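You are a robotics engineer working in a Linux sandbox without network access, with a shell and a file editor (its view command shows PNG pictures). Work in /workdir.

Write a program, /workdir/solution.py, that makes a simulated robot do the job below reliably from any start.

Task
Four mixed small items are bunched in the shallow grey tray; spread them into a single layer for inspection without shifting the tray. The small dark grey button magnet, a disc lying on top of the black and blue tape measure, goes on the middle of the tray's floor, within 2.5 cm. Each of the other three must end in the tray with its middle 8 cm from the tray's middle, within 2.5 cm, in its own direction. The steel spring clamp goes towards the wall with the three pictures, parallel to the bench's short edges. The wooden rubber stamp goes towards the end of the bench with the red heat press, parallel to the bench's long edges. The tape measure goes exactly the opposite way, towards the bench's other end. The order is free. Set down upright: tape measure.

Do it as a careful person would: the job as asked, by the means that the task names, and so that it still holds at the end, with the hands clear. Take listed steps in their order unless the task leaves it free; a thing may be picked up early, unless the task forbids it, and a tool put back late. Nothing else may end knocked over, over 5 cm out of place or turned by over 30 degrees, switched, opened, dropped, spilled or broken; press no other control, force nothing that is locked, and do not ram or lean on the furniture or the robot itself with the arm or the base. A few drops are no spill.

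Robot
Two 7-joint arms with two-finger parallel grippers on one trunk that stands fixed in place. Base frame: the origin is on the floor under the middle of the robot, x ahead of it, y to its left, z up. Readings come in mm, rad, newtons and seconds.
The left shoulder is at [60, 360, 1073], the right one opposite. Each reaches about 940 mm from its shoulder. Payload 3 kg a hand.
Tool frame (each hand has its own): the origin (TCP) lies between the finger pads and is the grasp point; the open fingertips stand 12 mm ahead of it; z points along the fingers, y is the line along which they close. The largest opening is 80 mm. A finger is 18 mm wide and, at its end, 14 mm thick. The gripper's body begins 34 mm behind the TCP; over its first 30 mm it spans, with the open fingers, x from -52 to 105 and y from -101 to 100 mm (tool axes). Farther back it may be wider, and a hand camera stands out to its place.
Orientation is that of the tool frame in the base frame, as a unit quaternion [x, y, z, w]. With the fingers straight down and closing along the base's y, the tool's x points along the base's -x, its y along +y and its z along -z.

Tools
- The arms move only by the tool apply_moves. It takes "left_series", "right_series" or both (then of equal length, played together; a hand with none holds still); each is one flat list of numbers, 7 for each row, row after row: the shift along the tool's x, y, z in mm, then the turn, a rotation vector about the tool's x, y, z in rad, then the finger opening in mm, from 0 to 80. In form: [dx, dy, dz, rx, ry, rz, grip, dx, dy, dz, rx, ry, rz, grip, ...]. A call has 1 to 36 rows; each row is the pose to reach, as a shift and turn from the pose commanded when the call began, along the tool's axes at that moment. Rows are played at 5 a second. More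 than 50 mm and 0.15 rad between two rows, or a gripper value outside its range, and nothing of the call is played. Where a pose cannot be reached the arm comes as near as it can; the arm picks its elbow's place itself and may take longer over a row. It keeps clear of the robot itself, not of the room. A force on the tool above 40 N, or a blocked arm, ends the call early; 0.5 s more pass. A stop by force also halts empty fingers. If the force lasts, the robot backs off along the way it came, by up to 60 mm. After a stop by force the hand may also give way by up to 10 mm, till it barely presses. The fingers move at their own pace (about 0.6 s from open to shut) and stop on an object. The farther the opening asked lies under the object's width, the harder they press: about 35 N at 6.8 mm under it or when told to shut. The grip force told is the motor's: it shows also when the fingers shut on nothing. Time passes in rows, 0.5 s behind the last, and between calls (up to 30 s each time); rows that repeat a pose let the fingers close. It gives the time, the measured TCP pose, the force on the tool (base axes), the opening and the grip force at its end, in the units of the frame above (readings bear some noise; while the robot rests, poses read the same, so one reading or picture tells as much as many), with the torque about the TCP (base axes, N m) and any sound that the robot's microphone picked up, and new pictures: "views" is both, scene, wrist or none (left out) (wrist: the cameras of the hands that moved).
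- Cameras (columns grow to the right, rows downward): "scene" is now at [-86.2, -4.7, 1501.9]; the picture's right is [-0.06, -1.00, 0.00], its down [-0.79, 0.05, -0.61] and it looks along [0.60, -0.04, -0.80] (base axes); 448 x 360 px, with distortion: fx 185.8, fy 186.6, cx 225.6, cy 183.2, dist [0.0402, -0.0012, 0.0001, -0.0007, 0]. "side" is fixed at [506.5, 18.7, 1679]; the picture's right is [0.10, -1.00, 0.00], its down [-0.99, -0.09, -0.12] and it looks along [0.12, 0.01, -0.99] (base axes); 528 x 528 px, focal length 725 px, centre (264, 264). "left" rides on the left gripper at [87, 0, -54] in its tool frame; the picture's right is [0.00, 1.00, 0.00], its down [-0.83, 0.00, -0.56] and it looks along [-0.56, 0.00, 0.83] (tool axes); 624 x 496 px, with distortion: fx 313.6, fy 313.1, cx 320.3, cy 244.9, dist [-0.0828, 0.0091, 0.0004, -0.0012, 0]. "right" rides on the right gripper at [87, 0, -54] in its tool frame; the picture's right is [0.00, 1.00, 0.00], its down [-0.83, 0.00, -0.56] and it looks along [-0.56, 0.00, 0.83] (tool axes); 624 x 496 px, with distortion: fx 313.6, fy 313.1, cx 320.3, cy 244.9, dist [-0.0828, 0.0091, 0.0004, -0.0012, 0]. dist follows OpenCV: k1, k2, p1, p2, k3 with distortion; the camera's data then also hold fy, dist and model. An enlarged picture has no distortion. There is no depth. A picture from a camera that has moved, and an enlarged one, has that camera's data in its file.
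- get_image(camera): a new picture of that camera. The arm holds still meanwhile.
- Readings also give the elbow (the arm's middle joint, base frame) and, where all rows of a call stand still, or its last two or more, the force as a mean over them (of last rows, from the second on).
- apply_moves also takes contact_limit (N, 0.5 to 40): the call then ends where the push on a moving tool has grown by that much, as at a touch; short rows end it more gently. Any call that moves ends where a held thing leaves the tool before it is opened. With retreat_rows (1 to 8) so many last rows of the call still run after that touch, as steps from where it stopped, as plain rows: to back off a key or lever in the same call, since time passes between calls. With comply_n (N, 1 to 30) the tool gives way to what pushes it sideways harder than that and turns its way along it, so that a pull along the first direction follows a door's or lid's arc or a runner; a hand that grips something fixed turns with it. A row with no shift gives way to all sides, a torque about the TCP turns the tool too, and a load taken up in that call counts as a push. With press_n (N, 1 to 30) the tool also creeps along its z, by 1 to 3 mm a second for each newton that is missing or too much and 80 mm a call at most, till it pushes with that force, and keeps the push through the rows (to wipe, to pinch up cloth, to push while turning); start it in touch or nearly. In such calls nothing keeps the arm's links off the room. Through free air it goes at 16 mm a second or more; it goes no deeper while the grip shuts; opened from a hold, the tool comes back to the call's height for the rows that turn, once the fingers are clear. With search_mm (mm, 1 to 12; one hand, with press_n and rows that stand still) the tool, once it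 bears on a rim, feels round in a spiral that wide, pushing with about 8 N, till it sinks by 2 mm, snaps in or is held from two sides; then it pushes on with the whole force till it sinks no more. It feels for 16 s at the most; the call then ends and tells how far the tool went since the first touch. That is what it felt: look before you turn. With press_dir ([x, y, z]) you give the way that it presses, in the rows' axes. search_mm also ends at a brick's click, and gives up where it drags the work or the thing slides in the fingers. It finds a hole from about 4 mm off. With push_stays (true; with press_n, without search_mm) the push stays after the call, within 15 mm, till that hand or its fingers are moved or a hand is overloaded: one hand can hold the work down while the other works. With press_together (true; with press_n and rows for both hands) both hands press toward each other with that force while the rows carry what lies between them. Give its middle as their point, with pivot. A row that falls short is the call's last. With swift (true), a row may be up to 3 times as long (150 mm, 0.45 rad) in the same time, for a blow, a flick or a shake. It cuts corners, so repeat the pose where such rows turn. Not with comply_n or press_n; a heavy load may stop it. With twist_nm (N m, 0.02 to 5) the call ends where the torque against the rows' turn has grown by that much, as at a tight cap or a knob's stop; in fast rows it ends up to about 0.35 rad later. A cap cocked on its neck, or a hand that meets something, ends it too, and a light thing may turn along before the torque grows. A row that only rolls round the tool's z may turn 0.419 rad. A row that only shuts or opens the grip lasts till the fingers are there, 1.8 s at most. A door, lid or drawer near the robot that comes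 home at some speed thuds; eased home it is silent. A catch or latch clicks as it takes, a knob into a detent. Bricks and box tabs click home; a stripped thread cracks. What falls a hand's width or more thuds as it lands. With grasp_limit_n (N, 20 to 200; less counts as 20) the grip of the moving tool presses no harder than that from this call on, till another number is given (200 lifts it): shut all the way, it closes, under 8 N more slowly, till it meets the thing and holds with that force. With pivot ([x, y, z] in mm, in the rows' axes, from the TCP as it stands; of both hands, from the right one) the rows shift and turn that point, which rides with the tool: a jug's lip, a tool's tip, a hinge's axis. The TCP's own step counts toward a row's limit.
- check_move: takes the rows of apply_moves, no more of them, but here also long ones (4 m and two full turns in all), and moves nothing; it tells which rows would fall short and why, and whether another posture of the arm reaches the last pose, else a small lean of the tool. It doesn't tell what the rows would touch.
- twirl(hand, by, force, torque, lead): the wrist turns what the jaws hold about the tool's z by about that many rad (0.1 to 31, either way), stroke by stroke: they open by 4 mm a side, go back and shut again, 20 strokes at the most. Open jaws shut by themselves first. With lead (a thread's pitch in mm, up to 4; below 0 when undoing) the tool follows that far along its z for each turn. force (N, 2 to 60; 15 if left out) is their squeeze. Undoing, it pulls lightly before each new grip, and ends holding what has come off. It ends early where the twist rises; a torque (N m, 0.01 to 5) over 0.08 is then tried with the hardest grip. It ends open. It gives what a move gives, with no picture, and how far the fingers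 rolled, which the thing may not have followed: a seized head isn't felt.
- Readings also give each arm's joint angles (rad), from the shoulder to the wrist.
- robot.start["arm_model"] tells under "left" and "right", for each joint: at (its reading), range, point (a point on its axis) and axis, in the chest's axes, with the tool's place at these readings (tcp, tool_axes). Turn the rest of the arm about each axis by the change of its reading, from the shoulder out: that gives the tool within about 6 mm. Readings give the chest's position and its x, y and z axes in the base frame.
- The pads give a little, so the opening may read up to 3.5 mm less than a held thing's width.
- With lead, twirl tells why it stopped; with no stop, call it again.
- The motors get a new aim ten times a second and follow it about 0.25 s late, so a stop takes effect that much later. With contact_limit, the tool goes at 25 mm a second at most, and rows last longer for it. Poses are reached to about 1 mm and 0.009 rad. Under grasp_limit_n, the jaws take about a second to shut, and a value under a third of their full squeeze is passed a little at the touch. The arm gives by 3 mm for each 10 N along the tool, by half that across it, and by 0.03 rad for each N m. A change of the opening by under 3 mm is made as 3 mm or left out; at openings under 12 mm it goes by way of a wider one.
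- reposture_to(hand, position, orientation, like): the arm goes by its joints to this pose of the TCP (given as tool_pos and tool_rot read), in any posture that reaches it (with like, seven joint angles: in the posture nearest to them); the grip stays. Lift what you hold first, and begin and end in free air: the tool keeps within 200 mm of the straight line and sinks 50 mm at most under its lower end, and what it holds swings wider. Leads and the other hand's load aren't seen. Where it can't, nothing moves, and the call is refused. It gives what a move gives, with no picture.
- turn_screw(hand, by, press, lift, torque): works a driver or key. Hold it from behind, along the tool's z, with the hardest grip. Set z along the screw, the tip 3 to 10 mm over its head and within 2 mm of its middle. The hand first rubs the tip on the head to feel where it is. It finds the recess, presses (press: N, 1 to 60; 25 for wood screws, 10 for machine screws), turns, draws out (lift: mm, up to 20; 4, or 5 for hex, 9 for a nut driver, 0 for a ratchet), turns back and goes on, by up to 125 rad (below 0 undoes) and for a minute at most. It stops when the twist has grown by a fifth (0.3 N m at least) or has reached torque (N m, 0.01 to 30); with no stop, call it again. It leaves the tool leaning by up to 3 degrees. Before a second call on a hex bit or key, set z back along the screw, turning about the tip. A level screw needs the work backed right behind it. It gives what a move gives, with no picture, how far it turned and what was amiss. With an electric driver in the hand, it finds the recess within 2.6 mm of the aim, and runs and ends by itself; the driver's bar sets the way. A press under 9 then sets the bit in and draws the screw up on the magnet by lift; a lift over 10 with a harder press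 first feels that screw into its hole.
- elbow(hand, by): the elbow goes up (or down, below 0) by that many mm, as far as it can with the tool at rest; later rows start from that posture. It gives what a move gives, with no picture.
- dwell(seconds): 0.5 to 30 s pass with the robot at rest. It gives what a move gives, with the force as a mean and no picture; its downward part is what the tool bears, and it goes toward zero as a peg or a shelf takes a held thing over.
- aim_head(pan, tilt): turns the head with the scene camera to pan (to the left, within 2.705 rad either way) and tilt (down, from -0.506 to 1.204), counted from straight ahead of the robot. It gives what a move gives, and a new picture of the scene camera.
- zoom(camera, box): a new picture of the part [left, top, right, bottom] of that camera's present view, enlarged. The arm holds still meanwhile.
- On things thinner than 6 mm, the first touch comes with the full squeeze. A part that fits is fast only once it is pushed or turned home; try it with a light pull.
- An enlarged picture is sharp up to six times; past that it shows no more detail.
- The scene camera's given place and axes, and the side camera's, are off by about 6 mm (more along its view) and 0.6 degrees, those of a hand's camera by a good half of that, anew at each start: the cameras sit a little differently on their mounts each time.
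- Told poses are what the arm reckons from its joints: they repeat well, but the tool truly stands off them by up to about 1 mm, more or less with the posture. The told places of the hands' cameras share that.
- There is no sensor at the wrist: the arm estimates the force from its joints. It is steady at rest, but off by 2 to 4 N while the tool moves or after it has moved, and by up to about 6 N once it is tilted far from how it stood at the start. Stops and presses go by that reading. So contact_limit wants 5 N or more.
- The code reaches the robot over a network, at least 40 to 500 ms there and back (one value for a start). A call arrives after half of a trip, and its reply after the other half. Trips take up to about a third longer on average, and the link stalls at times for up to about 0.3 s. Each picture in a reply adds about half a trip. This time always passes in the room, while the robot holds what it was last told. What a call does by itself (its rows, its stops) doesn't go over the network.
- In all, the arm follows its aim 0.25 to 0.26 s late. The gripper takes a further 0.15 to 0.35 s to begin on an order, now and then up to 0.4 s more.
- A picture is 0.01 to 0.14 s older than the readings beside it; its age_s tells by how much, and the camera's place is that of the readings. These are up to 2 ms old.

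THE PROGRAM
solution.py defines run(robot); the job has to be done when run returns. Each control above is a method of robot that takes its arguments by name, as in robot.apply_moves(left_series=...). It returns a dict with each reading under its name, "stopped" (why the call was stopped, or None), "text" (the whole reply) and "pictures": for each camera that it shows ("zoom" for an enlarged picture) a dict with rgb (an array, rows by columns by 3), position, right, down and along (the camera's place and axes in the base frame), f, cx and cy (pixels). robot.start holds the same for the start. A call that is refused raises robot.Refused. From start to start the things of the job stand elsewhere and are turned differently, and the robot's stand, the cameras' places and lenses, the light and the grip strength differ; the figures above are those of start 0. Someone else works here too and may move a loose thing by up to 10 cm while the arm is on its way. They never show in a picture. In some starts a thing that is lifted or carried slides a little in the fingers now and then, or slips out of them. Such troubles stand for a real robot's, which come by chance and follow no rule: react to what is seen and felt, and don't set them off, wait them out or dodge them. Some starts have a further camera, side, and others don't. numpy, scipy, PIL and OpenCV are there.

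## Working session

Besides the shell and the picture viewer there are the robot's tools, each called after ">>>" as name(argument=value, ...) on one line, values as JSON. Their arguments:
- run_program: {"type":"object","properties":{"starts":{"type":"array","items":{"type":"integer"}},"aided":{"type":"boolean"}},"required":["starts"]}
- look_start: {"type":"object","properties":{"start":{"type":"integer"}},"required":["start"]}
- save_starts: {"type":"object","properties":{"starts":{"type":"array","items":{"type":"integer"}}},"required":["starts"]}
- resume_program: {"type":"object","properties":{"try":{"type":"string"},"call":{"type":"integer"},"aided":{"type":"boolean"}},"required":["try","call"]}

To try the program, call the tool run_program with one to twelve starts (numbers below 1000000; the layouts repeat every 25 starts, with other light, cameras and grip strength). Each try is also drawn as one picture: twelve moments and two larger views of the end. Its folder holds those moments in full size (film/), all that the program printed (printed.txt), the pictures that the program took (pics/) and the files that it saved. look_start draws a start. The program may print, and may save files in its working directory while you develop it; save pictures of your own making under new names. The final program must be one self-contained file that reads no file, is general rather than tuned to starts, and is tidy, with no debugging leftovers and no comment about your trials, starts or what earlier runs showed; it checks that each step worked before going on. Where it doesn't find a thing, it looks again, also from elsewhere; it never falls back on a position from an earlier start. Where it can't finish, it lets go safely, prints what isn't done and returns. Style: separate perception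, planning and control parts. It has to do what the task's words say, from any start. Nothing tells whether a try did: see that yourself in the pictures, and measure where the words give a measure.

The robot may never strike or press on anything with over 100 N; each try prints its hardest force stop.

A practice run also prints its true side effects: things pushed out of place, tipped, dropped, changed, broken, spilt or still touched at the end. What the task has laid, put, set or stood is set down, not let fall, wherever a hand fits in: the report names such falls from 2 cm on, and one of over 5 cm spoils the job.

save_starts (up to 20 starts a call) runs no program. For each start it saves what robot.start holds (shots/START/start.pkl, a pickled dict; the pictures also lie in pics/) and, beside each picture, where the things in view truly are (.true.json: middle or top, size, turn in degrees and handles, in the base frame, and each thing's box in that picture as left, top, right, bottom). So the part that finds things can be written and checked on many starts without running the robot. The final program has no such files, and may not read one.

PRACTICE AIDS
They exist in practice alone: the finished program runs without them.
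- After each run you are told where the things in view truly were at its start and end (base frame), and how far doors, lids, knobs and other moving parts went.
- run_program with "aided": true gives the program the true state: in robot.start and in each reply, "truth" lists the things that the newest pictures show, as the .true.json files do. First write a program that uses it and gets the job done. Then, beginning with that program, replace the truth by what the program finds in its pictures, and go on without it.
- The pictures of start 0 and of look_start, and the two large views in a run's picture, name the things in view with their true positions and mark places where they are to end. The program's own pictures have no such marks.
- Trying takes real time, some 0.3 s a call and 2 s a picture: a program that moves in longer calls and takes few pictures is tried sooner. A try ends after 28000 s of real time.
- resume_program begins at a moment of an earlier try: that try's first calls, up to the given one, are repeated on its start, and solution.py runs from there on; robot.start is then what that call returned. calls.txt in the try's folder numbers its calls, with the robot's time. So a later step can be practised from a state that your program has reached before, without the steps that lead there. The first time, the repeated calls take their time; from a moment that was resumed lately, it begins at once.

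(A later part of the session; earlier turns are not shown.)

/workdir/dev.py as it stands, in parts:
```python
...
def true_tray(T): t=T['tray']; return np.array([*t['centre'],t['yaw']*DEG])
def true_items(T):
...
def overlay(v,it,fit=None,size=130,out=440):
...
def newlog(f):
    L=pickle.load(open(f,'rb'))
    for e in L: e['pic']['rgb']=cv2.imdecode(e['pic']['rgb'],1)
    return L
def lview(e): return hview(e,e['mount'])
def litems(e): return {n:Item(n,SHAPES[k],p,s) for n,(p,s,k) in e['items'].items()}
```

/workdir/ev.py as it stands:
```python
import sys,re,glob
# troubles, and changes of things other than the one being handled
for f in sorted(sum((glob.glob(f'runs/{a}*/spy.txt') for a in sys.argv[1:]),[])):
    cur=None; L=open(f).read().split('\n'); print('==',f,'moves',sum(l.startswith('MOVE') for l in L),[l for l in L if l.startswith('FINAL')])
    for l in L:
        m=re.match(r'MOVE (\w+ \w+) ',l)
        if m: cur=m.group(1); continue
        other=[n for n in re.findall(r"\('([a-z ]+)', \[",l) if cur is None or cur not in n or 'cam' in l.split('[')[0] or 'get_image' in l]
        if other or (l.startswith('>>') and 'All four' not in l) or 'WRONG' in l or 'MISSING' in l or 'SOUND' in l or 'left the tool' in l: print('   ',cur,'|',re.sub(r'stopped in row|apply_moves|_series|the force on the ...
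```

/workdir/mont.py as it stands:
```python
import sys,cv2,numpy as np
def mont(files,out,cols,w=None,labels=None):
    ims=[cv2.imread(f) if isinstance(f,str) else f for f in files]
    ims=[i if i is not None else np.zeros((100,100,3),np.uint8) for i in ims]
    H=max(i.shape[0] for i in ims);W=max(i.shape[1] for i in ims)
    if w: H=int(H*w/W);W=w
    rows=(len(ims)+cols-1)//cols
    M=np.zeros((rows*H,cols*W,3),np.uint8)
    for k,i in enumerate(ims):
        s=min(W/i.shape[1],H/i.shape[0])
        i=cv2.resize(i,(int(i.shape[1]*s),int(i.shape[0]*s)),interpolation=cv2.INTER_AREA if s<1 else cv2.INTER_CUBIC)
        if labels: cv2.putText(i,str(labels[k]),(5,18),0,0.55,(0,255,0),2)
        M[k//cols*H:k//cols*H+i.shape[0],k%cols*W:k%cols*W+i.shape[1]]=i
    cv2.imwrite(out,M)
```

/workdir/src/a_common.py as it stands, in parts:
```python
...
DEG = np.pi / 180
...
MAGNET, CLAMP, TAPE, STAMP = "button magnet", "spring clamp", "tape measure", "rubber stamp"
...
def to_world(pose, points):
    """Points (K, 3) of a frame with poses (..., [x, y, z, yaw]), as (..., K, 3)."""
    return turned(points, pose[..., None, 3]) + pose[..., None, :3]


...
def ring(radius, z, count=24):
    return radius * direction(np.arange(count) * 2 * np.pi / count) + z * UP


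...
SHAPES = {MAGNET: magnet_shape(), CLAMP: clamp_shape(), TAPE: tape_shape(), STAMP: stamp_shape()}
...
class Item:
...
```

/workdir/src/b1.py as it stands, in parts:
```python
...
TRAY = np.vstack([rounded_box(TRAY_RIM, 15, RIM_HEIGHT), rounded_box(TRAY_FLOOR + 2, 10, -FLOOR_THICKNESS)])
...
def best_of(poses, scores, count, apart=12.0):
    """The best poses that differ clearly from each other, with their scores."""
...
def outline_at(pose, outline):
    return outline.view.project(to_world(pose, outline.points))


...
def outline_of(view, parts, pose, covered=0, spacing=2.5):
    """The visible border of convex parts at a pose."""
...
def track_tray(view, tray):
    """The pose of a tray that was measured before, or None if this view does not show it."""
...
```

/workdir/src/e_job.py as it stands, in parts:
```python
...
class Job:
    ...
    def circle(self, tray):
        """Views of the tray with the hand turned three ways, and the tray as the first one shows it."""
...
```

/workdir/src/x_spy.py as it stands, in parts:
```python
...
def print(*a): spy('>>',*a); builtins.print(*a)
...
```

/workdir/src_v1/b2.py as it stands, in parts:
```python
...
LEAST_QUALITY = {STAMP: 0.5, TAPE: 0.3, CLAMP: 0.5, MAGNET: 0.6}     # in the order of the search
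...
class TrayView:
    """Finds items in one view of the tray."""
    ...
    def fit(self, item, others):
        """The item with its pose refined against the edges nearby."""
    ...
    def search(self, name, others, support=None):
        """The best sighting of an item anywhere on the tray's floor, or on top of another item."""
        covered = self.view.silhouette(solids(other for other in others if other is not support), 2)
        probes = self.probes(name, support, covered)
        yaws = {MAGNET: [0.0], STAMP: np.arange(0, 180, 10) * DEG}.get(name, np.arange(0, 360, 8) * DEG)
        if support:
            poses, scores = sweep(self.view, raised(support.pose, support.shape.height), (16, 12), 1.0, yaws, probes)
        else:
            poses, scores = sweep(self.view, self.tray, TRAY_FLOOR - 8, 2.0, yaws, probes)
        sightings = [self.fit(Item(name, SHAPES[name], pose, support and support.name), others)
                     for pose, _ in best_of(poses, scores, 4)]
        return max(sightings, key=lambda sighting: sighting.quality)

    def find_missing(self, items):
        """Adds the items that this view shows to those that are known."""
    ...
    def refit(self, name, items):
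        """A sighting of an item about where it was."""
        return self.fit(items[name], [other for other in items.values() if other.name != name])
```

>>> run_program(starts=[500,501,503,504,505,506,507,509,510,511,513,514], aided=true)

```text
start 500: the program ran to its end; ended at 156 s after 73 calls; force stops 0; side effects: none; picture: runs/013_start500/film.png
truly, at the start (base frame, mm): rubber stamp middle [705.0, 130.0, 803.0], turned -135.0 degrees; tray for finished work top [705.0, 45.0, 764.0], turned -135.0 degrees; steel spring clamp middle [669.0, 10.0, 773.0], turned -135.0 degrees; button magnet middle [624.0, 50.0, 833.0], turned -137.0 degrees; tape measure middle [623.0, 49.0, 797.0], turned -135.0 degrees; clamp arm middle [685.0, -6.0, 773.0], turned to 0.0 degrees (shut -32.0, open 0.0); tray for finished work middle [705.0, 45.0, 777.0], turned -135.0 degrees; sunset transfer middle [958.0, -357.0, 760.0], its own corners [[981.0, -217.0, 760.0], [821.0, -394.0, 760.0], [936.0, -497.0, 760.0], [1095.0, -320.0, 760.0]], 100% lying open
truly, at the end (base frame, mm): rubber stamp middle [764.0, 100.0, 803.0], turned -135.0 degrees; tray for finished work top [705.0, 45.0, 764.0], turned -135.0 degrees; steel spring clamp middle [750.0, -11.0, 773.0], turned -140.0 degrees; button magnet middle [705.0, 46.0, 766.0], turned -137.0 degrees; tape measure middle [647.0, -14.0, 797.0], turned -135.0 degrees
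truly, parts that move: clamp arm turns from -32 (shut) to 0 (open) degrees: 0 at the start, 0 to 0 on the way, 0 at the end
All four items lie at their places.

start 501: the program ran to its end; ended at 141 s after 72 calls; force stops 0; side effects: none; picture: runs/013_start501/film.png
truly, at the start (base frame, mm): rubber stamp middle [785.0, 50.0, 803.0], turned -135.0 degrees; tray for finished work top [785.0, -35.0, 764.0], turned -135.0 degrees; steel spring clamp middle [749.0, -70.0, 773.0], turned -135.0 degrees; button magnet middle [704.0, -29.0, 833.0], turned -137.0 degrees; tape measure middle [703.0, -31.0, 797.0], turned -135.0 degrees; clamp arm middle [764.0, -85.0, 773.0], turned to 0.0 degrees (shut -32.0, open 0.0); tray for finished work middle [785.0, -35.0, 777.0], turned -135.0 degrees
truly, at the end (base frame, mm): rubber stamp middle [843.0, 21.0, 803.0], turned -135.0 degrees; tray for finished work top [785.0, -35.0, 764.0], turned -135.0 degrees; steel spring clamp middle [836.0, -87.0, 773.0], turned -134.0 degrees; button magnet middle [785.0, -37.0, 766.0], turned -152.0 degrees; tape measure middle [727.0, -93.0, 797.0], turned -135.0 degrees
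truly, parts that move: clamp arm turns from -32 (shut) to 0 (open) degrees: 0 at the start, 0 to 0 on the way, 0 at the end
All four items lie at their places.

start 503: the program ran to its end; ended at 142 s after 73 calls; force stops 0; side effects: none; picture: runs/013_start503/film.png
truly, at the start (base frame, mm): rubber stamp middle [689.0, 138.0, 803.0], turned -135.0 degrees; tray for finished work top [689.0, 53.0, 764.0], turned -135.0 degrees; steel spring clamp middle [654.0, 18.0, 773.0], turned -135.0 degrees; button magnet middle [609.0, 59.0, 833.0], turned -137.0 degrees; tape measure middle [608.0, 57.0, 797.0], turned -135.0 degrees; clamp arm middle [669.0, 3.0, 773.0], turned to 0.0 degrees (shut -32.0, open 0.0); tray for finished work middle [689.0, 53.0, 777.0], turned -135.0 degrees; sunset transfer middle [958.0, -286.0, 760.0], its own corners [[981.0, -146.0, 760.0], [821.0, -323.0, 760.0], [936.0, -426.0, 760.0], [1095.0, -249.0, 760.0]], 100% lying open
truly, at the end (base frame, mm): rubber stamp middle [747.0, 110.0, 803.0], turned -135.0 degrees; tray for finished work top [689.0, 53.0, 764.0], turned -135.0 degrees; steel spring clamp middle [743.0, 4.0, 773.0], turned -141.0 degrees; button magnet middle [690.0, 55.0, 766.0], turned -137.0 degrees; tape measure middle [633.0, -4.0, 797.0], turned -135.0 degrees
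truly, parts that move: clamp arm turns from -32 (shut) to 0 (open) degrees: 0 at the start, 0 to 0 on the way, 0 at the end
All four items lie at their places.

start 504: the program ran to its end; ended at 150 s after 73 calls; force stops 0; side effects: none; picture: runs/013_start504/film.png
truly, at the start (base frame, mm): rubber stamp middle [687.0, 148.0, 803.0], turned -135.0 degrees; tray for finished work top [687.0, 63.0, 764.0], turned -135.0 degrees; steel spring clamp middle [651.0, 28.0, 773.0], turned -135.0 degrees; button magnet middle [606.0, 69.0, 833.0], turned -137.0 degrees; tape measure middle [605.0, 67.0, 797.0], turned -135.0 degrees; clamp arm middle [666.0, 13.0, 773.0], turned to 0.0 degrees (shut -32.0, open 0.0); tray for finished work middle [687.0, 63.0, 777.0], turned -135.0 degrees
truly, at the end (base frame, mm): rubber stamp middle [745.0, 121.0, 803.0], turned -135.0 degrees; tray for finished work top [687.0, 63.0, 764.0], turned -135.0 degrees; steel spring clamp middle [738.0, 11.0, 773.0], turned -135.0 degrees; button magnet middle [688.0, 64.0, 766.0], turned -137.0 degrees; tape measure middle [629.0, 5.0, 797.0], turned -135.0 degrees
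truly, parts that move: clamp arm turns from -32 (shut) to 0 (open) degrees: 0 at the start, 0 to 0 on the way, 0 at the end
All four items lie at their places.

start 505: the program ran to its end; ended at 199 s after 86 calls; force stops 0; side effects: none; picture: runs/013_start505/film.png
truly, at the start (base frame, mm): rubber stamp middle [706.0, 14.0, 803.0], turned -135.0 degrees; tray for finished work top [706.0, -71.0, 764.0], turned -135.0 degrees; steel spring clamp middle [671.0, -106.0, 773.0], turned -135.0 degrees; button magnet middle [626.0, -66.0, 833.0], turned -137.0 degrees; tape measure middle [625.0, -67.0, 797.0], turned -135.0 degrees; clamp arm middle [686.0, -122.0, 773.0], turned to 0.0 degrees (shut -32.0, open 0.0); tray for finished work middle [706.0, -71.0, 777.0], turned -135.0 degrees
truly, at the end (base frame, mm): rubber stamp middle [766.0, -16.0, 803.0], turned -134.0 degrees; tray for finished work top [706.0, -71.0, 764.0], turned -135.0 degrees; steel spring clamp middle [771.0, -129.0, 773.0], turned 71.0 degrees; button magnet middle [709.0, -70.0, 766.0], turned -137.0 degrees; tape measure middle [650.0, -131.0, 797.0], turned -135.0 degrees
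truly, parts that move: clamp arm turns from -32 (shut) to 0 (open) degrees: 0 at the start, 0 to 0 on the way, 0 at the end
spring clamp: the hand met something on its way down; looking again
All four items lie at their places.

start 506: the program ran to its end; ended at 172 s after 72 calls; force stops 0; side effects: none; picture: runs/013_start506/film.png
truly, at the start (base frame, mm): rubber stamp middle [686.0, 149.0, 803.0], turned -135.0 degrees; tray for finished work top [686.0, 64.0, 764.0], turned -135.0 degrees; steel spring clamp middle [650.0, 29.0, 773.0], turned -135.0 degrees; button magnet middle [605.0, 70.0, 833.0], turned -137.0 degrees; tape measure middle [604.0, 68.0, 797.0], turned -135.0 degrees; tray for finished work middle [686.0, 64.0, 777.0], turned -135.0 degrees; clamp arm middle [665.0, 13.0, 773.0], turned to 0.0 degrees (shut -32.0, open 0.0)
truly, at the end (base frame, mm): rubber stamp middle [742.0, 121.0, 803.0], turned -135.0 degrees; tray for finished work top [686.0, 64.0, 764.0], turned -135.0 degrees; steel spring clamp middle [733.0, 13.0, 773.0], turned -134.0 degrees; button magnet middle [686.0, 66.0, 766.0], turned -138.0 degrees; tape measure middle [629.0, 6.0, 797.0], turned -135.0 degrees
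truly, parts that move: clamp arm turns from -32 (shut) to 0 (open) degrees: 0 at the start, 0 to 0 on the way, 0 at the end
All four items lie at their places.

start 507: the program ran to its end; ended at 156 s after 72 calls; force stops 0; side effects: none; picture: runs/013_start507/film.png
truly, at the start (base frame, mm): rubber stamp middle [675.0, 160.0, 803.0], turned -135.0 degrees; tray for finished work top [675.0, 75.0, 764.0], turned -135.0 degrees; steel spring clamp middle [639.0, 40.0, 773.0], turned -135.0 degrees; button magnet middle [594.0, 81.0, 833.0], turned -137.0 degrees; tape measure middle [593.0, 79.0, 797.0], turned -135.0 degrees; clamp arm middle [654.0, 25.0, 773.0], turned to 0.0 degrees (shut -32.0, open 0.0); tray for finished work middle [675.0, 75.0, 777.0], turned -135.0 degrees
truly, at the end (base frame, mm): rubber stamp middle [731.0, 131.0, 803.0], turned -135.0 degrees; tray for finished work top [675.0, 75.0, 764.0], turned -135.0 degrees; steel spring clamp middle [724.0, 25.0, 773.0], turned -135.0 degrees; button magnet middle [676.0, 76.0, 766.0], turned -138.0 degrees; tape measure middle [620.0, 18.0, 797.0], turned -134.0 degrees
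truly, parts that move: clamp arm turns from -32 (shut) to 0 (open) degrees: 0 at the start, 0 to 0 on the way, 0 at the end
All four items lie at their places.

start 509: the program ran to its end; ended at 146 s after 73 calls; force stops 0; side effects: none; picture: runs/013_start509/film.png
truly, at the start (base frame, mm): rubber stamp middle [672.0, 92.0, 803.0], turned -135.0 degrees; tray for finished work top [672.0, 7.0, 764.0], turned -135.0 degrees; steel spring clamp middle [636.0, -28.0, 773.0], turned -135.0 degrees; button magnet middle [591.0, 13.0, 833.0], turned -137.0 degrees; tape measure middle [590.0, 11.0, 797.0], turned -135.0 degrees; tray for finished work middle [672.0, 7.0, 777.0], turned -135.0 degrees; clamp arm middle [651.0, -43.0, 773.0], turned to 0.0 degrees (shut -32.0, open 0.0)
truly, at the end (base frame, mm): rubber stamp middle [729.0, 64.0, 803.0], turned -135.0 degrees; tray for finished work top [672.0, 7.0, 764.0], turned -135.0 degrees; steel spring clamp middle [724.0, -42.0, 773.0], turned -136.0 degrees; button magnet middle [672.0, 7.0, 766.0], turned -137.0 degrees; tape measure middle [615.0, -50.0, 797.0], turned -135.0 degrees
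truly, parts that move: clamp arm turns from -32 (shut) to 0 (open) degrees: 0 at the start, 0 to 0 on the way, 0 at the end
All four items lie at their places.

start 510: the program ran to its end; ended at 137 s after 72 calls; force stops 0; side effects: none; picture: runs/013_start510/film.png
truly, at the start (base frame, mm): rubber stamp middle [685.0, 149.0, 803.0], turned -135.0 degrees; tray for finished work top [685.0, 64.0, 764.0], turned -135.0 degrees; steel spring clamp middle [649.0, 29.0, 773.0], turned -135.0 degrees; button magnet middle [604.0, 70.0, 833.0], turned -137.0 degrees; tape measure middle [604.0, 68.0, 797.0], turned -135.0 degrees; tray for finished work middle [685.0, 64.0, 777.0], turned -135.0 degrees; clamp arm middle [665.0, 14.0, 773.0], turned to 0.0 degrees (shut -32.0, open 0.0)
truly, at the end (base frame, mm): rubber stamp middle [744.0, 121.0, 803.0], turned -135.0 degrees; tray for finished work top [685.0, 64.0, 764.0], turned -135.0 degrees; steel spring clamp middle [728.0, 12.0, 773.0], turned -133.0 degrees; button magnet middle [683.0, 66.0, 766.0], turned -140.0 degrees; tape measure middle [627.0, 8.0, 797.0], turned -135.0 degrees
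truly, parts that move: clamp arm turns from -32 (shut) to 0 (open) degrees: 0 at the start, 0 to 0 on the way, 0 at the end
All four items lie at their places.

start 511: the program ran to its end; ended at 280 s after 130 calls; force stops 0; side effects: none; picture: runs/013_start511/film.png
truly, at the start (base frame, mm): rubber stamp middle [780.0, 125.0, 803.0], turned -135.0 degrees; tray for finished work top [780.0, 40.0, 764.0], turned -135.0 degrees; steel spring clamp middle [744.0, 5.0, 773.0], turned -135.0 degrees; button magnet middle [699.0, 46.0, 833.0], turned -137.0 degrees; tape measure middle [698.0, 44.0, 797.0], turned -135.0 degrees; tray for finished work middle [780.0, 40.0, 777.0], turned -135.0 degrees; clamp arm middle [760.0, -10.0, 773.0], turned to 0.0 degrees (shut -32.0, open 0.0); press plug middle [1001.0, 202.0, 814.0], turned 135.0 degrees
truly, at the end (base frame, mm): rubber stamp middle [837.0, 97.0, 803.0], turned -135.0 degrees; tray for finished work top [780.0, 40.0, 764.0], turned -135.0 degrees; steel spring clamp middle [836.0, -9.0, 773.0], turned -134.0 degrees; button magnet middle [774.0, 45.0, 766.0], turned -169.0 degrees; tape measure middle [724.0, -15.0, 797.0], turned -136.0 degrees
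truly, parts that move: clamp arm turns from -32 (shut) to 0 (open) degrees: 0 at the start, 0 to 0 on the way, 0 at the end
button magnet: the fingers closed to 0 mm, not 17; looking again
All four items lie at their places.

start 513: the program ran to its end; ended at 198 s after 100 calls; force stops 0; side effects: none; picture: runs/013_start513/film.png
truly, at the start (base frame, mm): rubber stamp middle [805.0, 29.0, 803.0], turned -135.0 degrees; tray for finished work top [805.0, -56.0, 764.0], turned -135.0 degrees; steel spring clamp middle [770.0, -91.0, 773.0], turned -135.0 degrees; button magnet middle [724.0, -50.0, 833.0], turned -137.0 degrees; tape measure middle [724.0, -52.0, 797.0], turned -135.0 degrees; tray for finished work middle [805.0, -56.0, 777.0], turned -135.0 degrees; clamp arm middle [785.0, -106.0, 773.0], turned to 0.0 degrees (shut -32.0, open 0.0); press plug middle [965.0, 166.0, 814.0], turned 135.0 degrees
truly, at the end (base frame, mm): rubber stamp middle [859.0, 1.0, 803.0], turned -135.0 degrees; tray for finished work top [806.0, -56.0, 764.0], turned -135.0 degrees; steel spring clamp middle [856.0, -109.0, 773.0], turned -131.0 degrees; button magnet middle [803.0, -55.0, 766.0], turned -152.0 degrees; tape measure middle [746.0, -115.0, 797.0], turned -135.0 degrees
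truly, parts that move: clamp arm turns from -32 (shut) to 0 (open) degrees: 0 at the start, 0 to 0 on the way, 0 at the end; dial turns from 0 (shut) to 355 (open) degrees: 0 at the start, 0 to 0 on the way, 0 at the end
All four items lie at their places.

start 514: the program ran to its end; ended at 164 s after 72 calls; force stops 0; side effects: none; picture: runs/013_start514/film.png
truly, at the start (base frame, mm): rubber stamp middle [770.0, 78.0, 804.0], turned -135.0 degrees; tray for finished work top [770.0, -8.0, 765.0], turned -135.0 degrees; steel spring clamp middle [734.0, -43.0, 774.0], turned -135.0 degrees; button magnet middle [689.0, -1.0, 834.0], turned -137.0 degrees; tape measure middle [688.0, -4.0, 798.0], turned -135.0 degrees; clamp arm middle [750.0, -58.0, 774.0], turned to 0.0 degrees (shut -32.0, open 0.0); tray for finished work middle [770.0, -8.0, 779.0], turned -135.0 degrees
truly, at the end (base frame, mm): rubber stamp middle [826.0, 49.0, 805.0], turned -135.0 degrees; tray for finished work top [770.0, -8.0, 765.0], turned -135.0 degrees; steel spring clamp middle [821.0, -61.0, 774.0], turned -134.0 degrees; button magnet middle [771.0, -10.0, 767.0], turned -153.0 degrees; tape measure middle [713.0, -65.0, 798.0], turned -134.0 degrees
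truly, parts that move: clamp arm turns from -32 (shut) to 0 (open) degrees: 0 at the start, 0 to 0 on the way, 0 at the end
All four items lie at their places.
```

```bash
cd /workdir && python3 ev.py 013; python3 moved.py | grep 013_; for s in 500 510 513 505; do echo == $s; grep -A5 "MOVE.*clamp" runs/013_start$s/spy.txt | sed 's/the force on the tool changed by as much as w*//; s/apply_moves [a-z]*_series//' | cut -c1-190; done; grep MOVE runs/013_start513/spy.txt | cut -c1-150
```

```text
== runs/013_start500/spy.txt moves 4 ["FINAL {' stamp': (2.9, 0), ' clamp': (11.6, 0), 'magnet': (1.0, 0), 'easure': (2.8, 1)}"]
    tape measure | #54 t=112.5  left [[649.1, -12.4, 812.0]] [39.9]   [('steel spring clamp', [750.0, -11.0, 773.0], -140.0, 0)]
== runs/013_start501/spy.txt moves 4 ["FINAL {' stamp': (1.5, 0), ' clamp': (7.2, 0), 'magnet': (2.0, 0), 'easure': (2.0, 1)}"]
    tape measure | survey #58 [' stamp 0.8,1.6', ' clamp -5.1,-7.7 WRONG', 'magnet -0.2,-0.4', 'easure 0.6,1.3'] miss {' stamp': 63.7, 'easure': 0.8, ' clamp': 12.1, 'magnet': 2.1}
== runs/013_start503/spy.txt moves 4 ["FINAL {' stamp': (1.5, 0), ' clamp': (8.0, 0), 'magnet': (2.2, 0), 'easure': (0.7, 1)}"]
    None | #13 t=27.6  left contact_limit [[720.9, 21.7, 793.2]] [16.2]   [('steel spring clamp', [692.0, -46.0, 773.0], -141.0, 0)]
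== runs/013_start504/spy.txt moves 4 ["FINAL {' stamp': (2.0, 0), ' clamp': (7.2, 0), 'magnet': (1.4, 0), 'easure': (2.0, 1)}"]
== runs/013_start505/spy.txt moves 5 ["FINAL {' stamp': (3.8, 0), ' clamp': (8.6, 0), 'magnet': (3.2, 0), 'easure': (3.5, 1)}"]
    spring clamp | >> spring clamp: the hand met something on its way down; looking again
== runs/013_start506/spy.txt moves 4 ["FINAL {' stamp': (0.7, 0), ' clamp': (11.1, 0), 'magnet': (2.0, 0), 'easure': (1.5, 1)}"]
== runs/013_start507/spy.txt moves 4 ["FINAL {' stamp': (0.8, 0), ' clamp': (10.0, 0), 'magnet': (1.4, 0), 'easure': (1.6, 1)}"]
== runs/013_start509/spy.txt moves 4 ["FINAL {' stamp': (0.6, 0), ' clamp': (8.8, 0), 'magnet': (0.0, 0), 'easure': (0.6, 1)}"]
== runs/013_start510/spy.txt moves 4 ["FINAL {' stamp': (2.5, 0), ' clamp': (14.3, 0), 'magnet': (2.8, 0), 'easure': (1.5, 1)}"]
== runs/013_start511/spy.txt moves 8 ["FINAL {' stamp': (0.6, 0), ' clamp': (7.6, 0), 'magnet': (7.8, 0), 'easure': (1.7, 1)}"]
    button magnet | >> button magnet: the fingers closed to 0 mm, not 17; looking again
== runs/013_start513/spy.txt moves 6 ["FINAL {' stamp': (3.6, 0), ' clamp': (7.5, 0), 'magnet': (3.2, 0), 'easure': (4.2, 1)}"]
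    button magnet | #64 t=123.7  right [[725.0, -47.8, 844.1]] [16.0]   [('tape measure', [722.0, -50.0, 797.0], -135.0, 1)]
== runs/013_start514/spy.txt moves 4 ["FINAL {' stamp': (0.7, 0), ' clamp': (6.6, 0), 'magnet': (2.2, 0), 'easure': (0.6, 1)}"]
    button magnet | #36 t=80.8  right [[689.5, -1.5, 845.5]] [16.8]   [('tape measure', [687.0, -2.0, 798.0], -135.0, 1)]
    tape measure | survey #58 [' stamp 0.6,1.3', ' clamp -1.7,-4.6 WRONG', 'magnet 1.1,-0.1', 'easure 1.5,0.4'] miss {' stamp': 63.0, 'easure': 0.3, ' clamp': 10.2, 'magnet': 2.8}
013_start500 54 tape measure | steel spring clamp local [10. 82.] yaw -5 tilt 0 d 101 toolz 48 wall 13
013_start503 13 None | steel spring clamp local [70. 82.] yaw -6 tilt 0 d 74 toolz 29 wall 13
013_start505 24 spring clamp | steel spring clamp local [-9. 73.] yaw 311 tilt 0 d 87 toolz 40 wall -1
013_start511 78 button magnet | button magnet local [ 16. -89.] yaw -4 tilt 0 d 80 toolz 23 wall 14
013_start513 23 spring clamp | steel spring clamp local [92. 42.] yaw 32 tilt 0 d 52 toolz 42 wall -1
013_start513 26 spring clamp | steel spring clamp local [55. 92.] yaw 5 tilt 0 d 54 toolz 32 wall -4
== 500
MOVE spring clamp left slide goal pick [678.  -5. 795.] place [765. -23. 795.] head 105>105 pitch -8 lift 0 cost 1.76 stretch [104.  20.]
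  refit spring clamp edges 0.72 visible 1.00 colour 1.14
  aimed [ 0.6 -0.1 -0.   0. ]
     #25 t=54.3  contact_limit [[679.0, -5.5, 795.5]] [2.4]  stopped in row 7 (left hand):  []
     #26 t=59.3  contact_limit [[763.9, -22.6, 795.5]] [2.1]   [('steel spring clamp', [754.0, -6.0, 773.0], -139.0, 0)]
  survey #30 [' stamp -0.2,-1.2', ' clamp 0.4,-1.5', 'magnet 0.4,-0.3', 'easure -0.9,0.5'] miss {' stamp': 63.2, 'easure': 66.1, ' clamp': 9.3, 'magnet': 80.9}
== 510
MOVE spring clamp left slide goal pick [655.  21. 793.] place [745.   5. 793.] head 105>105 pitch 0 lift 0 cost 1.54 stretch [118.  32.]
  refit spring clamp edges 0.73 visible 1.00 colour 1.14
  aimed [ 1.4  0.6 -0.   0. ]
     #25 t=50.0  contact_limit [[657.5, 22.4, 794.2]] [1.6]  stopped in row 7 (left hand):  []
     #26 t=55.2  contact_limit [[743.6, 3.9, 794.1]] [1.8]   [('steel spring clamp', [728.0, 12.0, 773.0], -133.0, 0)]
  survey #30 [' stamp 0.0,0.4', ' clamp 0.0,-0.3', 'magnet 0.7,0.9', 'easure -0.7,1.5'] miss {' stamp': 63.1, 'easure': 65.8, ' clamp': 13.5, 'magnet': 80.2}
== 513
MOVE spring clamp right slide goal pick [781. -97. 795.] place [ 865. -117.  795.] head 180>180 pitch -15 lift 0 cost 2.89 stretch [80.  8.]
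  refit spring clamp edges 0.62 visible 1.00 colour 1.11
  aimed [ 0.4 -1.2 -0.   0. ]
     #23 t=49.5  contact_limit [[780.9, -99.6, 805.6]] [1.2]   [('steel spring clamp', [760.0, -147.0, 773.0], -103.0, 0)]
     #25 t=52.5  contact_limit [[780.8, -97.9, 796.1]] [1.2]  stopped in row 7 (right hand):  []
     #26 t=57.6  contact_limit [[865.0, -117.3, 796.1]] [1.2]   [('steel spring clamp', [824.0, -152.0, 773.0], -130.0, 0)]
--
MOVE spring clamp right slide park pick [ 833. -163.  795.] place [ 820. -110.  795.] head 319>319 pitch 15 lift 0 cost 2.99 stretch [32. 28.]
  refit spring clamp edges 0.66 visible 1.00 colour 1.02
  aimed [1.9 2.  0.  0. ]
     #43 t=83.8  contact_limit [[834.9, -161.2, 795.6]] [2.0]  stopped in row 7 (right hand):  []
     #44 t=87.2  contact_limit [[820.4, -111.5, 795.6]] [2.0]   [('steel spring clamp', [810.0, -104.0, 773.0], -131.0, 0)]
  survey #48 [' stamp 0.5,2.0', ' clamp -0.5,1.1', 'magnet -0.4,2.1', 'easure -0.5,2.4'] miss {' stamp': 62.4, 'easure': 66.8, ' clamp': 53.7, 'magnet': 81.2}
MOVE spring clamp right slide goal pick [ 819. -111.  796.] place [ 866. -115.  796.] head 364>364 pitch 25 lift 0 cost 1.99 stretch [73. 30.]
  refit spring clamp edges 0.72 visible 0.87 colour 0.97
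  aimed [-0.2  0.6 -0.   0. ]
     #53 t=102.9  contact_limit [[819.3, -109.2, 797.1]] [1.6]  stopped in row 7 (right hand):  []
     #54 t=106.0  contact_limit [[864.9, -115.2, 797.3]] [1.6]   [('steel spring clamp', [856.0, -109.0, 773.0], -131.0, 0)]
  survey #58 [' stamp 0.6,1.9', ' clamp 0.3,0.8', 'magnet -0.4,2.0', 'easure -0.3,2.4'] miss {' stamp': 62.4, 'easure': 66.6, ' clamp': 6.6, 'magnet': 81.2}
== 505
MOVE spring clamp right slide goal pick [ 678. -115.  793.] place [ 768. -131.  793.] head 105>105 pitch 0 lift 0 cost 1.55 stretch [138.  59.]
  refit spring clamp edges 0.77 visible 1.00 colour 1.14
  aimed [0.6 0.4 0.  0. ]
     #24 t=59.0  contact_limit [[679.5, -113.8, 803.8]] [1.6]   [('steel spring clamp', [766.0, -106.0, 773.0], 176.0, 0)]
>> spring clamp: the hand met something on its way down; looking again
  survey #30 [' stamp 1.6,-0.6', ' clamp 1.1,-0.7', 'magnet 0.8,-0.2', 'easure 0.7,-0.6'] miss {' stamp': 63.2, 'easure': 66.0, ' clamp': 21.4, 'magnet': 81.3}
MOVE spring clamp right goal pick [ 766. -117.  780.] place [ 761. -125.  780.] head 356>251 pitch 15 lift 42 cost 2.05 stretch [97. 29.]
  refit spring clamp edges 0.84 visible 1.00 colour 1.18
  aimed [ 0.2  1.2 -0.   0.3]
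     #36 t=89.3  [[766.3, -116.1, 822.3]] [25.6]   [('steel spring clamp', [767.0, -106.0, 815.0], 176.0, 0)]
     #37 t=95.6  contact_limit [[760.6, -124.2, 821.6]] [25.6]   [('steel spring clamp', [770.0, -128.0, 814.0], 71.0, 0)]
     #38 t=98.5  contact_limit [[760.9, -125.3, 785.6]] [25.6]   [('steel spring clamp', [770.0, -130.0, 778.0], 71.0, 1)]
MOVE spring clamp right slide goal pick [781. -97. 795.] place [ 865. -117.  795.] head 180>180 pitch -15 lift 0 cost 2.89 stretch [80.  8.]
MOVE spring clamp right slide park pick [ 833. -163.  795.] place [ 820. -110.  795.] head 319>319 pitch 15 lift 0 cost 2.99 stretch [32. 28.]
MOVE spring clamp right slide goal pick [ 819. -111.  796.] place [ 866. -115.  796.] head 364>364 pitch 25 lift 0 cost 1.99 stretch [73. 30.]
MOVE button magnet right goal pick [724. -49. 844.] place [805. -54. 777.] head 225>210 pitch -5 lift 12 cost 1.02 stretch [90. 13.]
MOVE tape measure right goal pick [723. -47. 811.] place [ 750. -112.  811.] head 225>225 pitch 0 lift 12 cost 0.42 stretch [72. 72.]
MOVE rubber stamp right goal pick [807.  32. 826.] place [859.   2. 826.] head 378>378 pitch 35 lift 12 cost 1.06 stretch [53. 20.]
```

```bash
cd /workdir && cat > t9.py <<'E'
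exec(open('dev.py').read())
ims=[]
for s in (501,514):
    L=newlog(f'runs/013_start{s}/log.pkl'); e=[e for e in L if e['tag']=='survey' and e['n']==58][0]
    v=lview(e); tray=track_tray(v,e['tray']); tv=TrayView(v,tray); items={}; tv.find_missing(items)
    T=true_items(e['truth']); c=items[CLAMP]
    print(s,c.pose-T[CLAMP].pose)
    others=[i for i in items.values() if i.name in (STAMP,TAPE)]
    for it in (c,T[CLAMP]):
        g=tv.fit(it,others); print('  ',g.item.pose-T[CLAMP].pose,'edges %.2f vis %.2f col %.2f q %.2f'%(g.on_edges,g.visible,g.colour,g.quality))
    im=e['pic']['rgb'][...,::-1].copy(); ims+=[cv2.resize(im,(553,440)),overlay(v,T[CLAMP],c,150)]
cv2.imwrite('v/p1.png',np.vstack([np.hstack(ims[:2]),np.hstack(ims[2:])]))
E
python3 t9.py
```

```text
501 [-5.5  -8.02  0.29  6.24]
   [-5.48 -7.97  0.29  6.24] edges 0.58 vis 1.00 col 1.00 q 0.58
   [ 0.11 -0.75 -0.   -0.01] edges 0.91 vis 1.00 col 1.09 q 0.91
514 [-1.87 -4.79  0.89  6.26]
   [ 1.36 -0.45  0.89  6.28] edges 0.85 vis 1.00 col 1.14 q 0.85
   [ 1.76 -0.4  -0.   -0.01] edges 0.83 vis 1.00 col 1.14 q 0.83
```

View /workdir/v/p1.png

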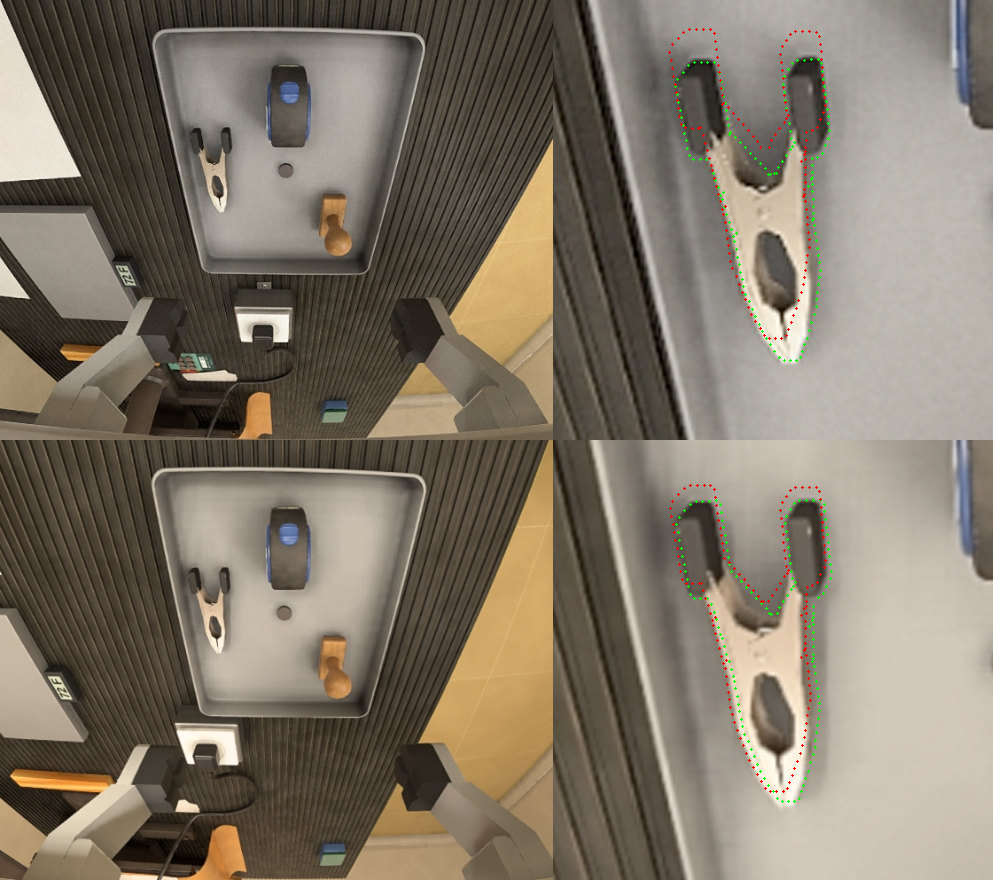

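```bash
cd /workdir && python3 - <<'E'
p='src/b2.py'; s=open(p).read()
s=s.replace('''        sightings = [self.fit(Item(name, SHAPES[name], pose, support and support.name), others)
                     for pose, _ in best_of(poses, scores, 4)]
        return max(sightings, key=lambda sighting: sighting.quality)
''','''
        def best_fit(guesses):
            return max((self.fit(Item(name, SHAPES[name], pose, support and support.name), others) for pose in guesses),
                       key=lambda sighting: sighting.quality)

        pose = best_fit(pose for pose, _ in best_of(poses, scores, 4)).item.pose
        nudged = to_world(pose, np.vstack([np.zeros(3), ring(7, 0, 4)]))    # a fit may settle beside the true edges
        return best_fit(np.append(position, pose[3]) for position in nudged)
''')
open(p,'w').write(s)
E
cat > t10.py <<'E'
exec(open('dev.py').read())
from multiprocessing import Pool
def one(f):
    L=newlog(f); out=[]
    first=True
    for e in L:
        if e['tag']!='survey' or e['tray'] is None: continue
        v=lview(e); tray=track_tray(v,e['tray'])
        if tray is None: out.append((f,e['n'],'tray',99,0)); continue
        tv=TrayView(v,tray); items={}; Q={}
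        olds=tv.search
        def s(name,*a):
            r=olds(name,*a); Q[name]=max(Q.get(name,0),r.quality); return r
        tv.search=s; tv.find_missing(items); T=true_items(e['truth']); off=tray[:2]-true_tray(e['truth'])[:2]
        for n in T: out.append((f,e['n'],n,np.linalg.norm(items[n].pose[:2]-T[n].pose[:2]-off) if n in items else 99,Q[n]))
    return out
if __name__=='__main__':
    with Pool(2) as p: R=sum(p.map(one,sorted(sum((glob.glob(f'runs/{a}*/log.pkl') for a in sys.argv[1:]),[])),chunksize=1),[])
    for n in LEAST_QUALITY:
        e=np.array([r[3] for r in R if r[2]==n]); q=np.array([r[4] for r in R if r[2]==n]); print(n,len(e),'err',np.percentile(e,[50,90,99,100]),'q',np.percentile(q,[0,2,10,50]))
    for r in R:
        if r[3]>3.5: print(r)
E
cat > t11.py <<'E'
exec(open('dev.py').read())
rows=[]
for f in sorted(sum((glob.glob(f'runs/{a}*/log.pkl') for a in sys.argv[1:]),[])):
    for e in newlog(f):
        if e['tag']!='down': continue
        items=litems(e); tool=e['tool'][0]
        name=min(items,key=lambda n:np.linalg.norm(items[n].pose[:2]-tool[:2])+abs(items[n].pose[2]+{MAGNET:12,CLAMP:20,TAPE:46,STAMP:61}[n]-tool[2]))
        g=TrayView(lview(e),e['tray']).refit(name,items); T=true_items(e['truth'])[name]
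        rows.append((name,np.linalg.norm(T.pose[:2]-items[name].pose[:2]),g.on_edges,g.visible,g.colour,np.linalg.norm(g.item.pose[:2]-items[name].pose[:2]),abs(g.item.pose[3]-items[name].pose[3])/DEG,f[5:17],e['n']))
for n in LEAST_QUALITY:
    a=np.array([r[2:7] for r in rows if r[0]==n and r[1]<6])
    if len(a): print(n,len(a),'edges',np.percentile(a[:,0],[0,5,50]),'vis',np.percentile(a[:,1],[0,50]),'col',np.percentile(a[:,2],[0,5,50]),'shift',np.percentile(a[:,3],[50,95,100]),'turn',np.percentile(a[:,4],[50,100]))
for r in rows:
    if r[1]>=6: print(r[0],np.round(r[1:7],2),r[7:])
E
export OMP_NUM_THREADS=1 OPENBLAS_NUM_THREADS=1; time python3 t10.py 010 011 012 013; python3 t11.py 008 009 010
```

```text
rubber stamp 222 err [0.6  1.86 3.5  4.94] q [0.59 0.65 0.74 0.83]
tape measure 222 err [0.79 1.65 2.98 6.46] q [0.41 0.51 0.6  0.7 ]
spring clamp 222 err [ 0.76  1.55  3.36 99.  ] q [0.46 0.65 0.8  0.89]
button magnet 222 err [0.6  1.15 2.02 5.21] q [0.87 0.9  0.94 1.  ]
('runs/010_start305/log.pkl', 132, 'rubber stamp', np.float64(3.919747677382275), 0.8181818181818182)
('runs/013_start511/log.pkl', 88, 'rubber stamp', np.float64(4.942703921368932), 0.781295884953867)
('runs/013_start511/log.pkl', 88, 'spring clamp', np.float64(5.963652481906326), np.float32(0.6695149))
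('runs/013_start511/log.pkl', 88, 'button magnet', np.float64(5.211138356214017), 1.0)
('runs/013_start511/log.pkl', 88, 'tape measure', np.float64(6.464022226738558), np.float32(0.6858889))
('runs/013_start511/log.pkl', 103, 'spring clamp', np.float64(3.5084212844189304), np.float32(0.602045))
('runs/013_start513/log.pkl', 32, 'rubber stamp', np.float64(3.532992673257853), 0.5929615174971737)
('runs/013_start513/log.pkl', 36, 'spring clamp', 99, 0.45960338537891704)
rubber stamp 28 edges [0.36 0.4  0.53] vis [0.87 1.  ] col [0.64 0.81 1.06] shift [1.02 2.51 2.88] turn [3.77 9.64]
tape measure 55 edges [0.41 0.44 0.58] vis [0.43 0.65] col [0.15 0.21 0.49] shift [1.24 3.46 4.08] turn [0.96 4.19]
spring clamp 29 edges [0.41 0.45 0.54] vis [0.66 0.8 ] col [0.5  0.55 0.91] shift [0.9  1.87 2.3 ] turn [0.52 2.3 ]
button magnet 48 edges [0.   0.   0.54] vis [0.   0.68] col [-0.2  -0.15  0.03] shift [0.93 2.29 3.1 ] turn [ 1.53 22.23]
spring clamp [68.37  0.01  0.76  0.29  5.56  2.41] ('009_start212', 54)
button magnet [94.61  0.02  0.54  0.07  8.93  1.98] ('009_start219', 90)
button magnet [97.53  0.16  0.65  0.39  5.47  1.27] ('010_start301', 84)
real	2m33.041s
user	4m54.842s
sys	0m0.565s
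```

```bash
cd /workdir && cat > t9.py <<'E'
exec(open('dev.py').read())
ims=[]
for s,n in ((511,88),(513,32),(513,36)):
    L=newlog(f'runs/013_start{s}/log.pkl'); print([(e['tag'],e['n'],e['cam']) for e in L if abs(e['n']-n)<12]); e=[e for e in L if e['tag']=='survey' and e['n']==n][0]
    v=lview(e); tray=track_tray(v,e['tray']); tv=TrayView(v,tray); items={}; tv.find_missing(items)
    T=true_items(e['truth']); print(s,n,'tray',tray-true_tray(e['truth']),'before',e['tray']-true_tray(e['truth']),{k[-5:]:(i.pose-T[k].pose)[:2] for k,i in items.items()})
    others=[i for i in items.values() if i.name in (STAMP,TAPE)]
    g=tv.search(CLAMP,others); print('  ',g.item.pose-T[CLAMP].pose,'edges %.2f vis %.2f col %.2f q %.2f'%(g.on_edges,g.visible,g.colour,g.quality))
    im=e['pic']['rgb'][...,::-1].copy()
    o=outline_of(v,[("light",TRAY)],tray,spacing=6)
    for p in outline_at(tray,o): cv2.circle(im,tuple(np.int32(np.rint(p))),1,(0,0,255),-1)
    ims+=[np.hstack([cv2.resize(im,(553,440)),overlay(v,T[CLAMP],g.item,150)])]
cv2.imwrite('v/p1.png',np.vstack(ims))
E
python3 t9.py
```

```text
[('aimed', 77, 'left'), ('survey', 86, 'left'), ('survey', 88, 'left'), ('aimed', 90, 'left')]
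511 88 tray [-3.25  3.67  0.39  3.14] before [-0.27  0.31  0.39  3.14] {'stamp': array([-0.37, -0.34]), 'asure': array([ 0.83, -1.34]), 'clamp': array([ 0.9, -0.6]), 'agnet': array([ 0.22, -0.21])}
   [ 0.9  -0.6   0.39  6.28] edges 0.91 vis 0.98 col 0.73 q 0.67
[('aimed', 22, 'right'), ('survey', 30, 'right'), ('survey', 32, 'right'), ('survey', 34, 'right'), ('survey', 36, 'right'), ('survey', 38, 'right'), ('aimed', 40, 'right')]
513 32 tray [-1.04  3.49  0.59  3.14] before [0.45 1.85 0.59 3.14] {'stamp': array([2.19, 2.06]), 'asure': array([0.22, 1.11]), 'clamp': array([-0.24,  0.82]), 'agnet': array([-0.15,  1.73])}
   [-0.24  0.82  0.59  6.27] edges 0.79 vis 1.00 col 0.74 q 0.58
[('survey', 30, 'right'), ('survey', 32, 'right'), ('survey', 34, 'right'), ('survey', 36, 'right'), ('survey', 38, 'right'), ('aimed', 40, 'right')]
513 36 tray [0.4  0.91 0.59 3.14] before [0.75 1.55 0.59 3.14] {'stamp': array([2.03, 2.29]), 'asure': array([0.81, 2.49]), 'agnet': array([0.38, 1.68])}
   [-4.88 -2.17  0.59  6.12] edges 0.46 vis 1.00 col 1.07 q 0.46
```

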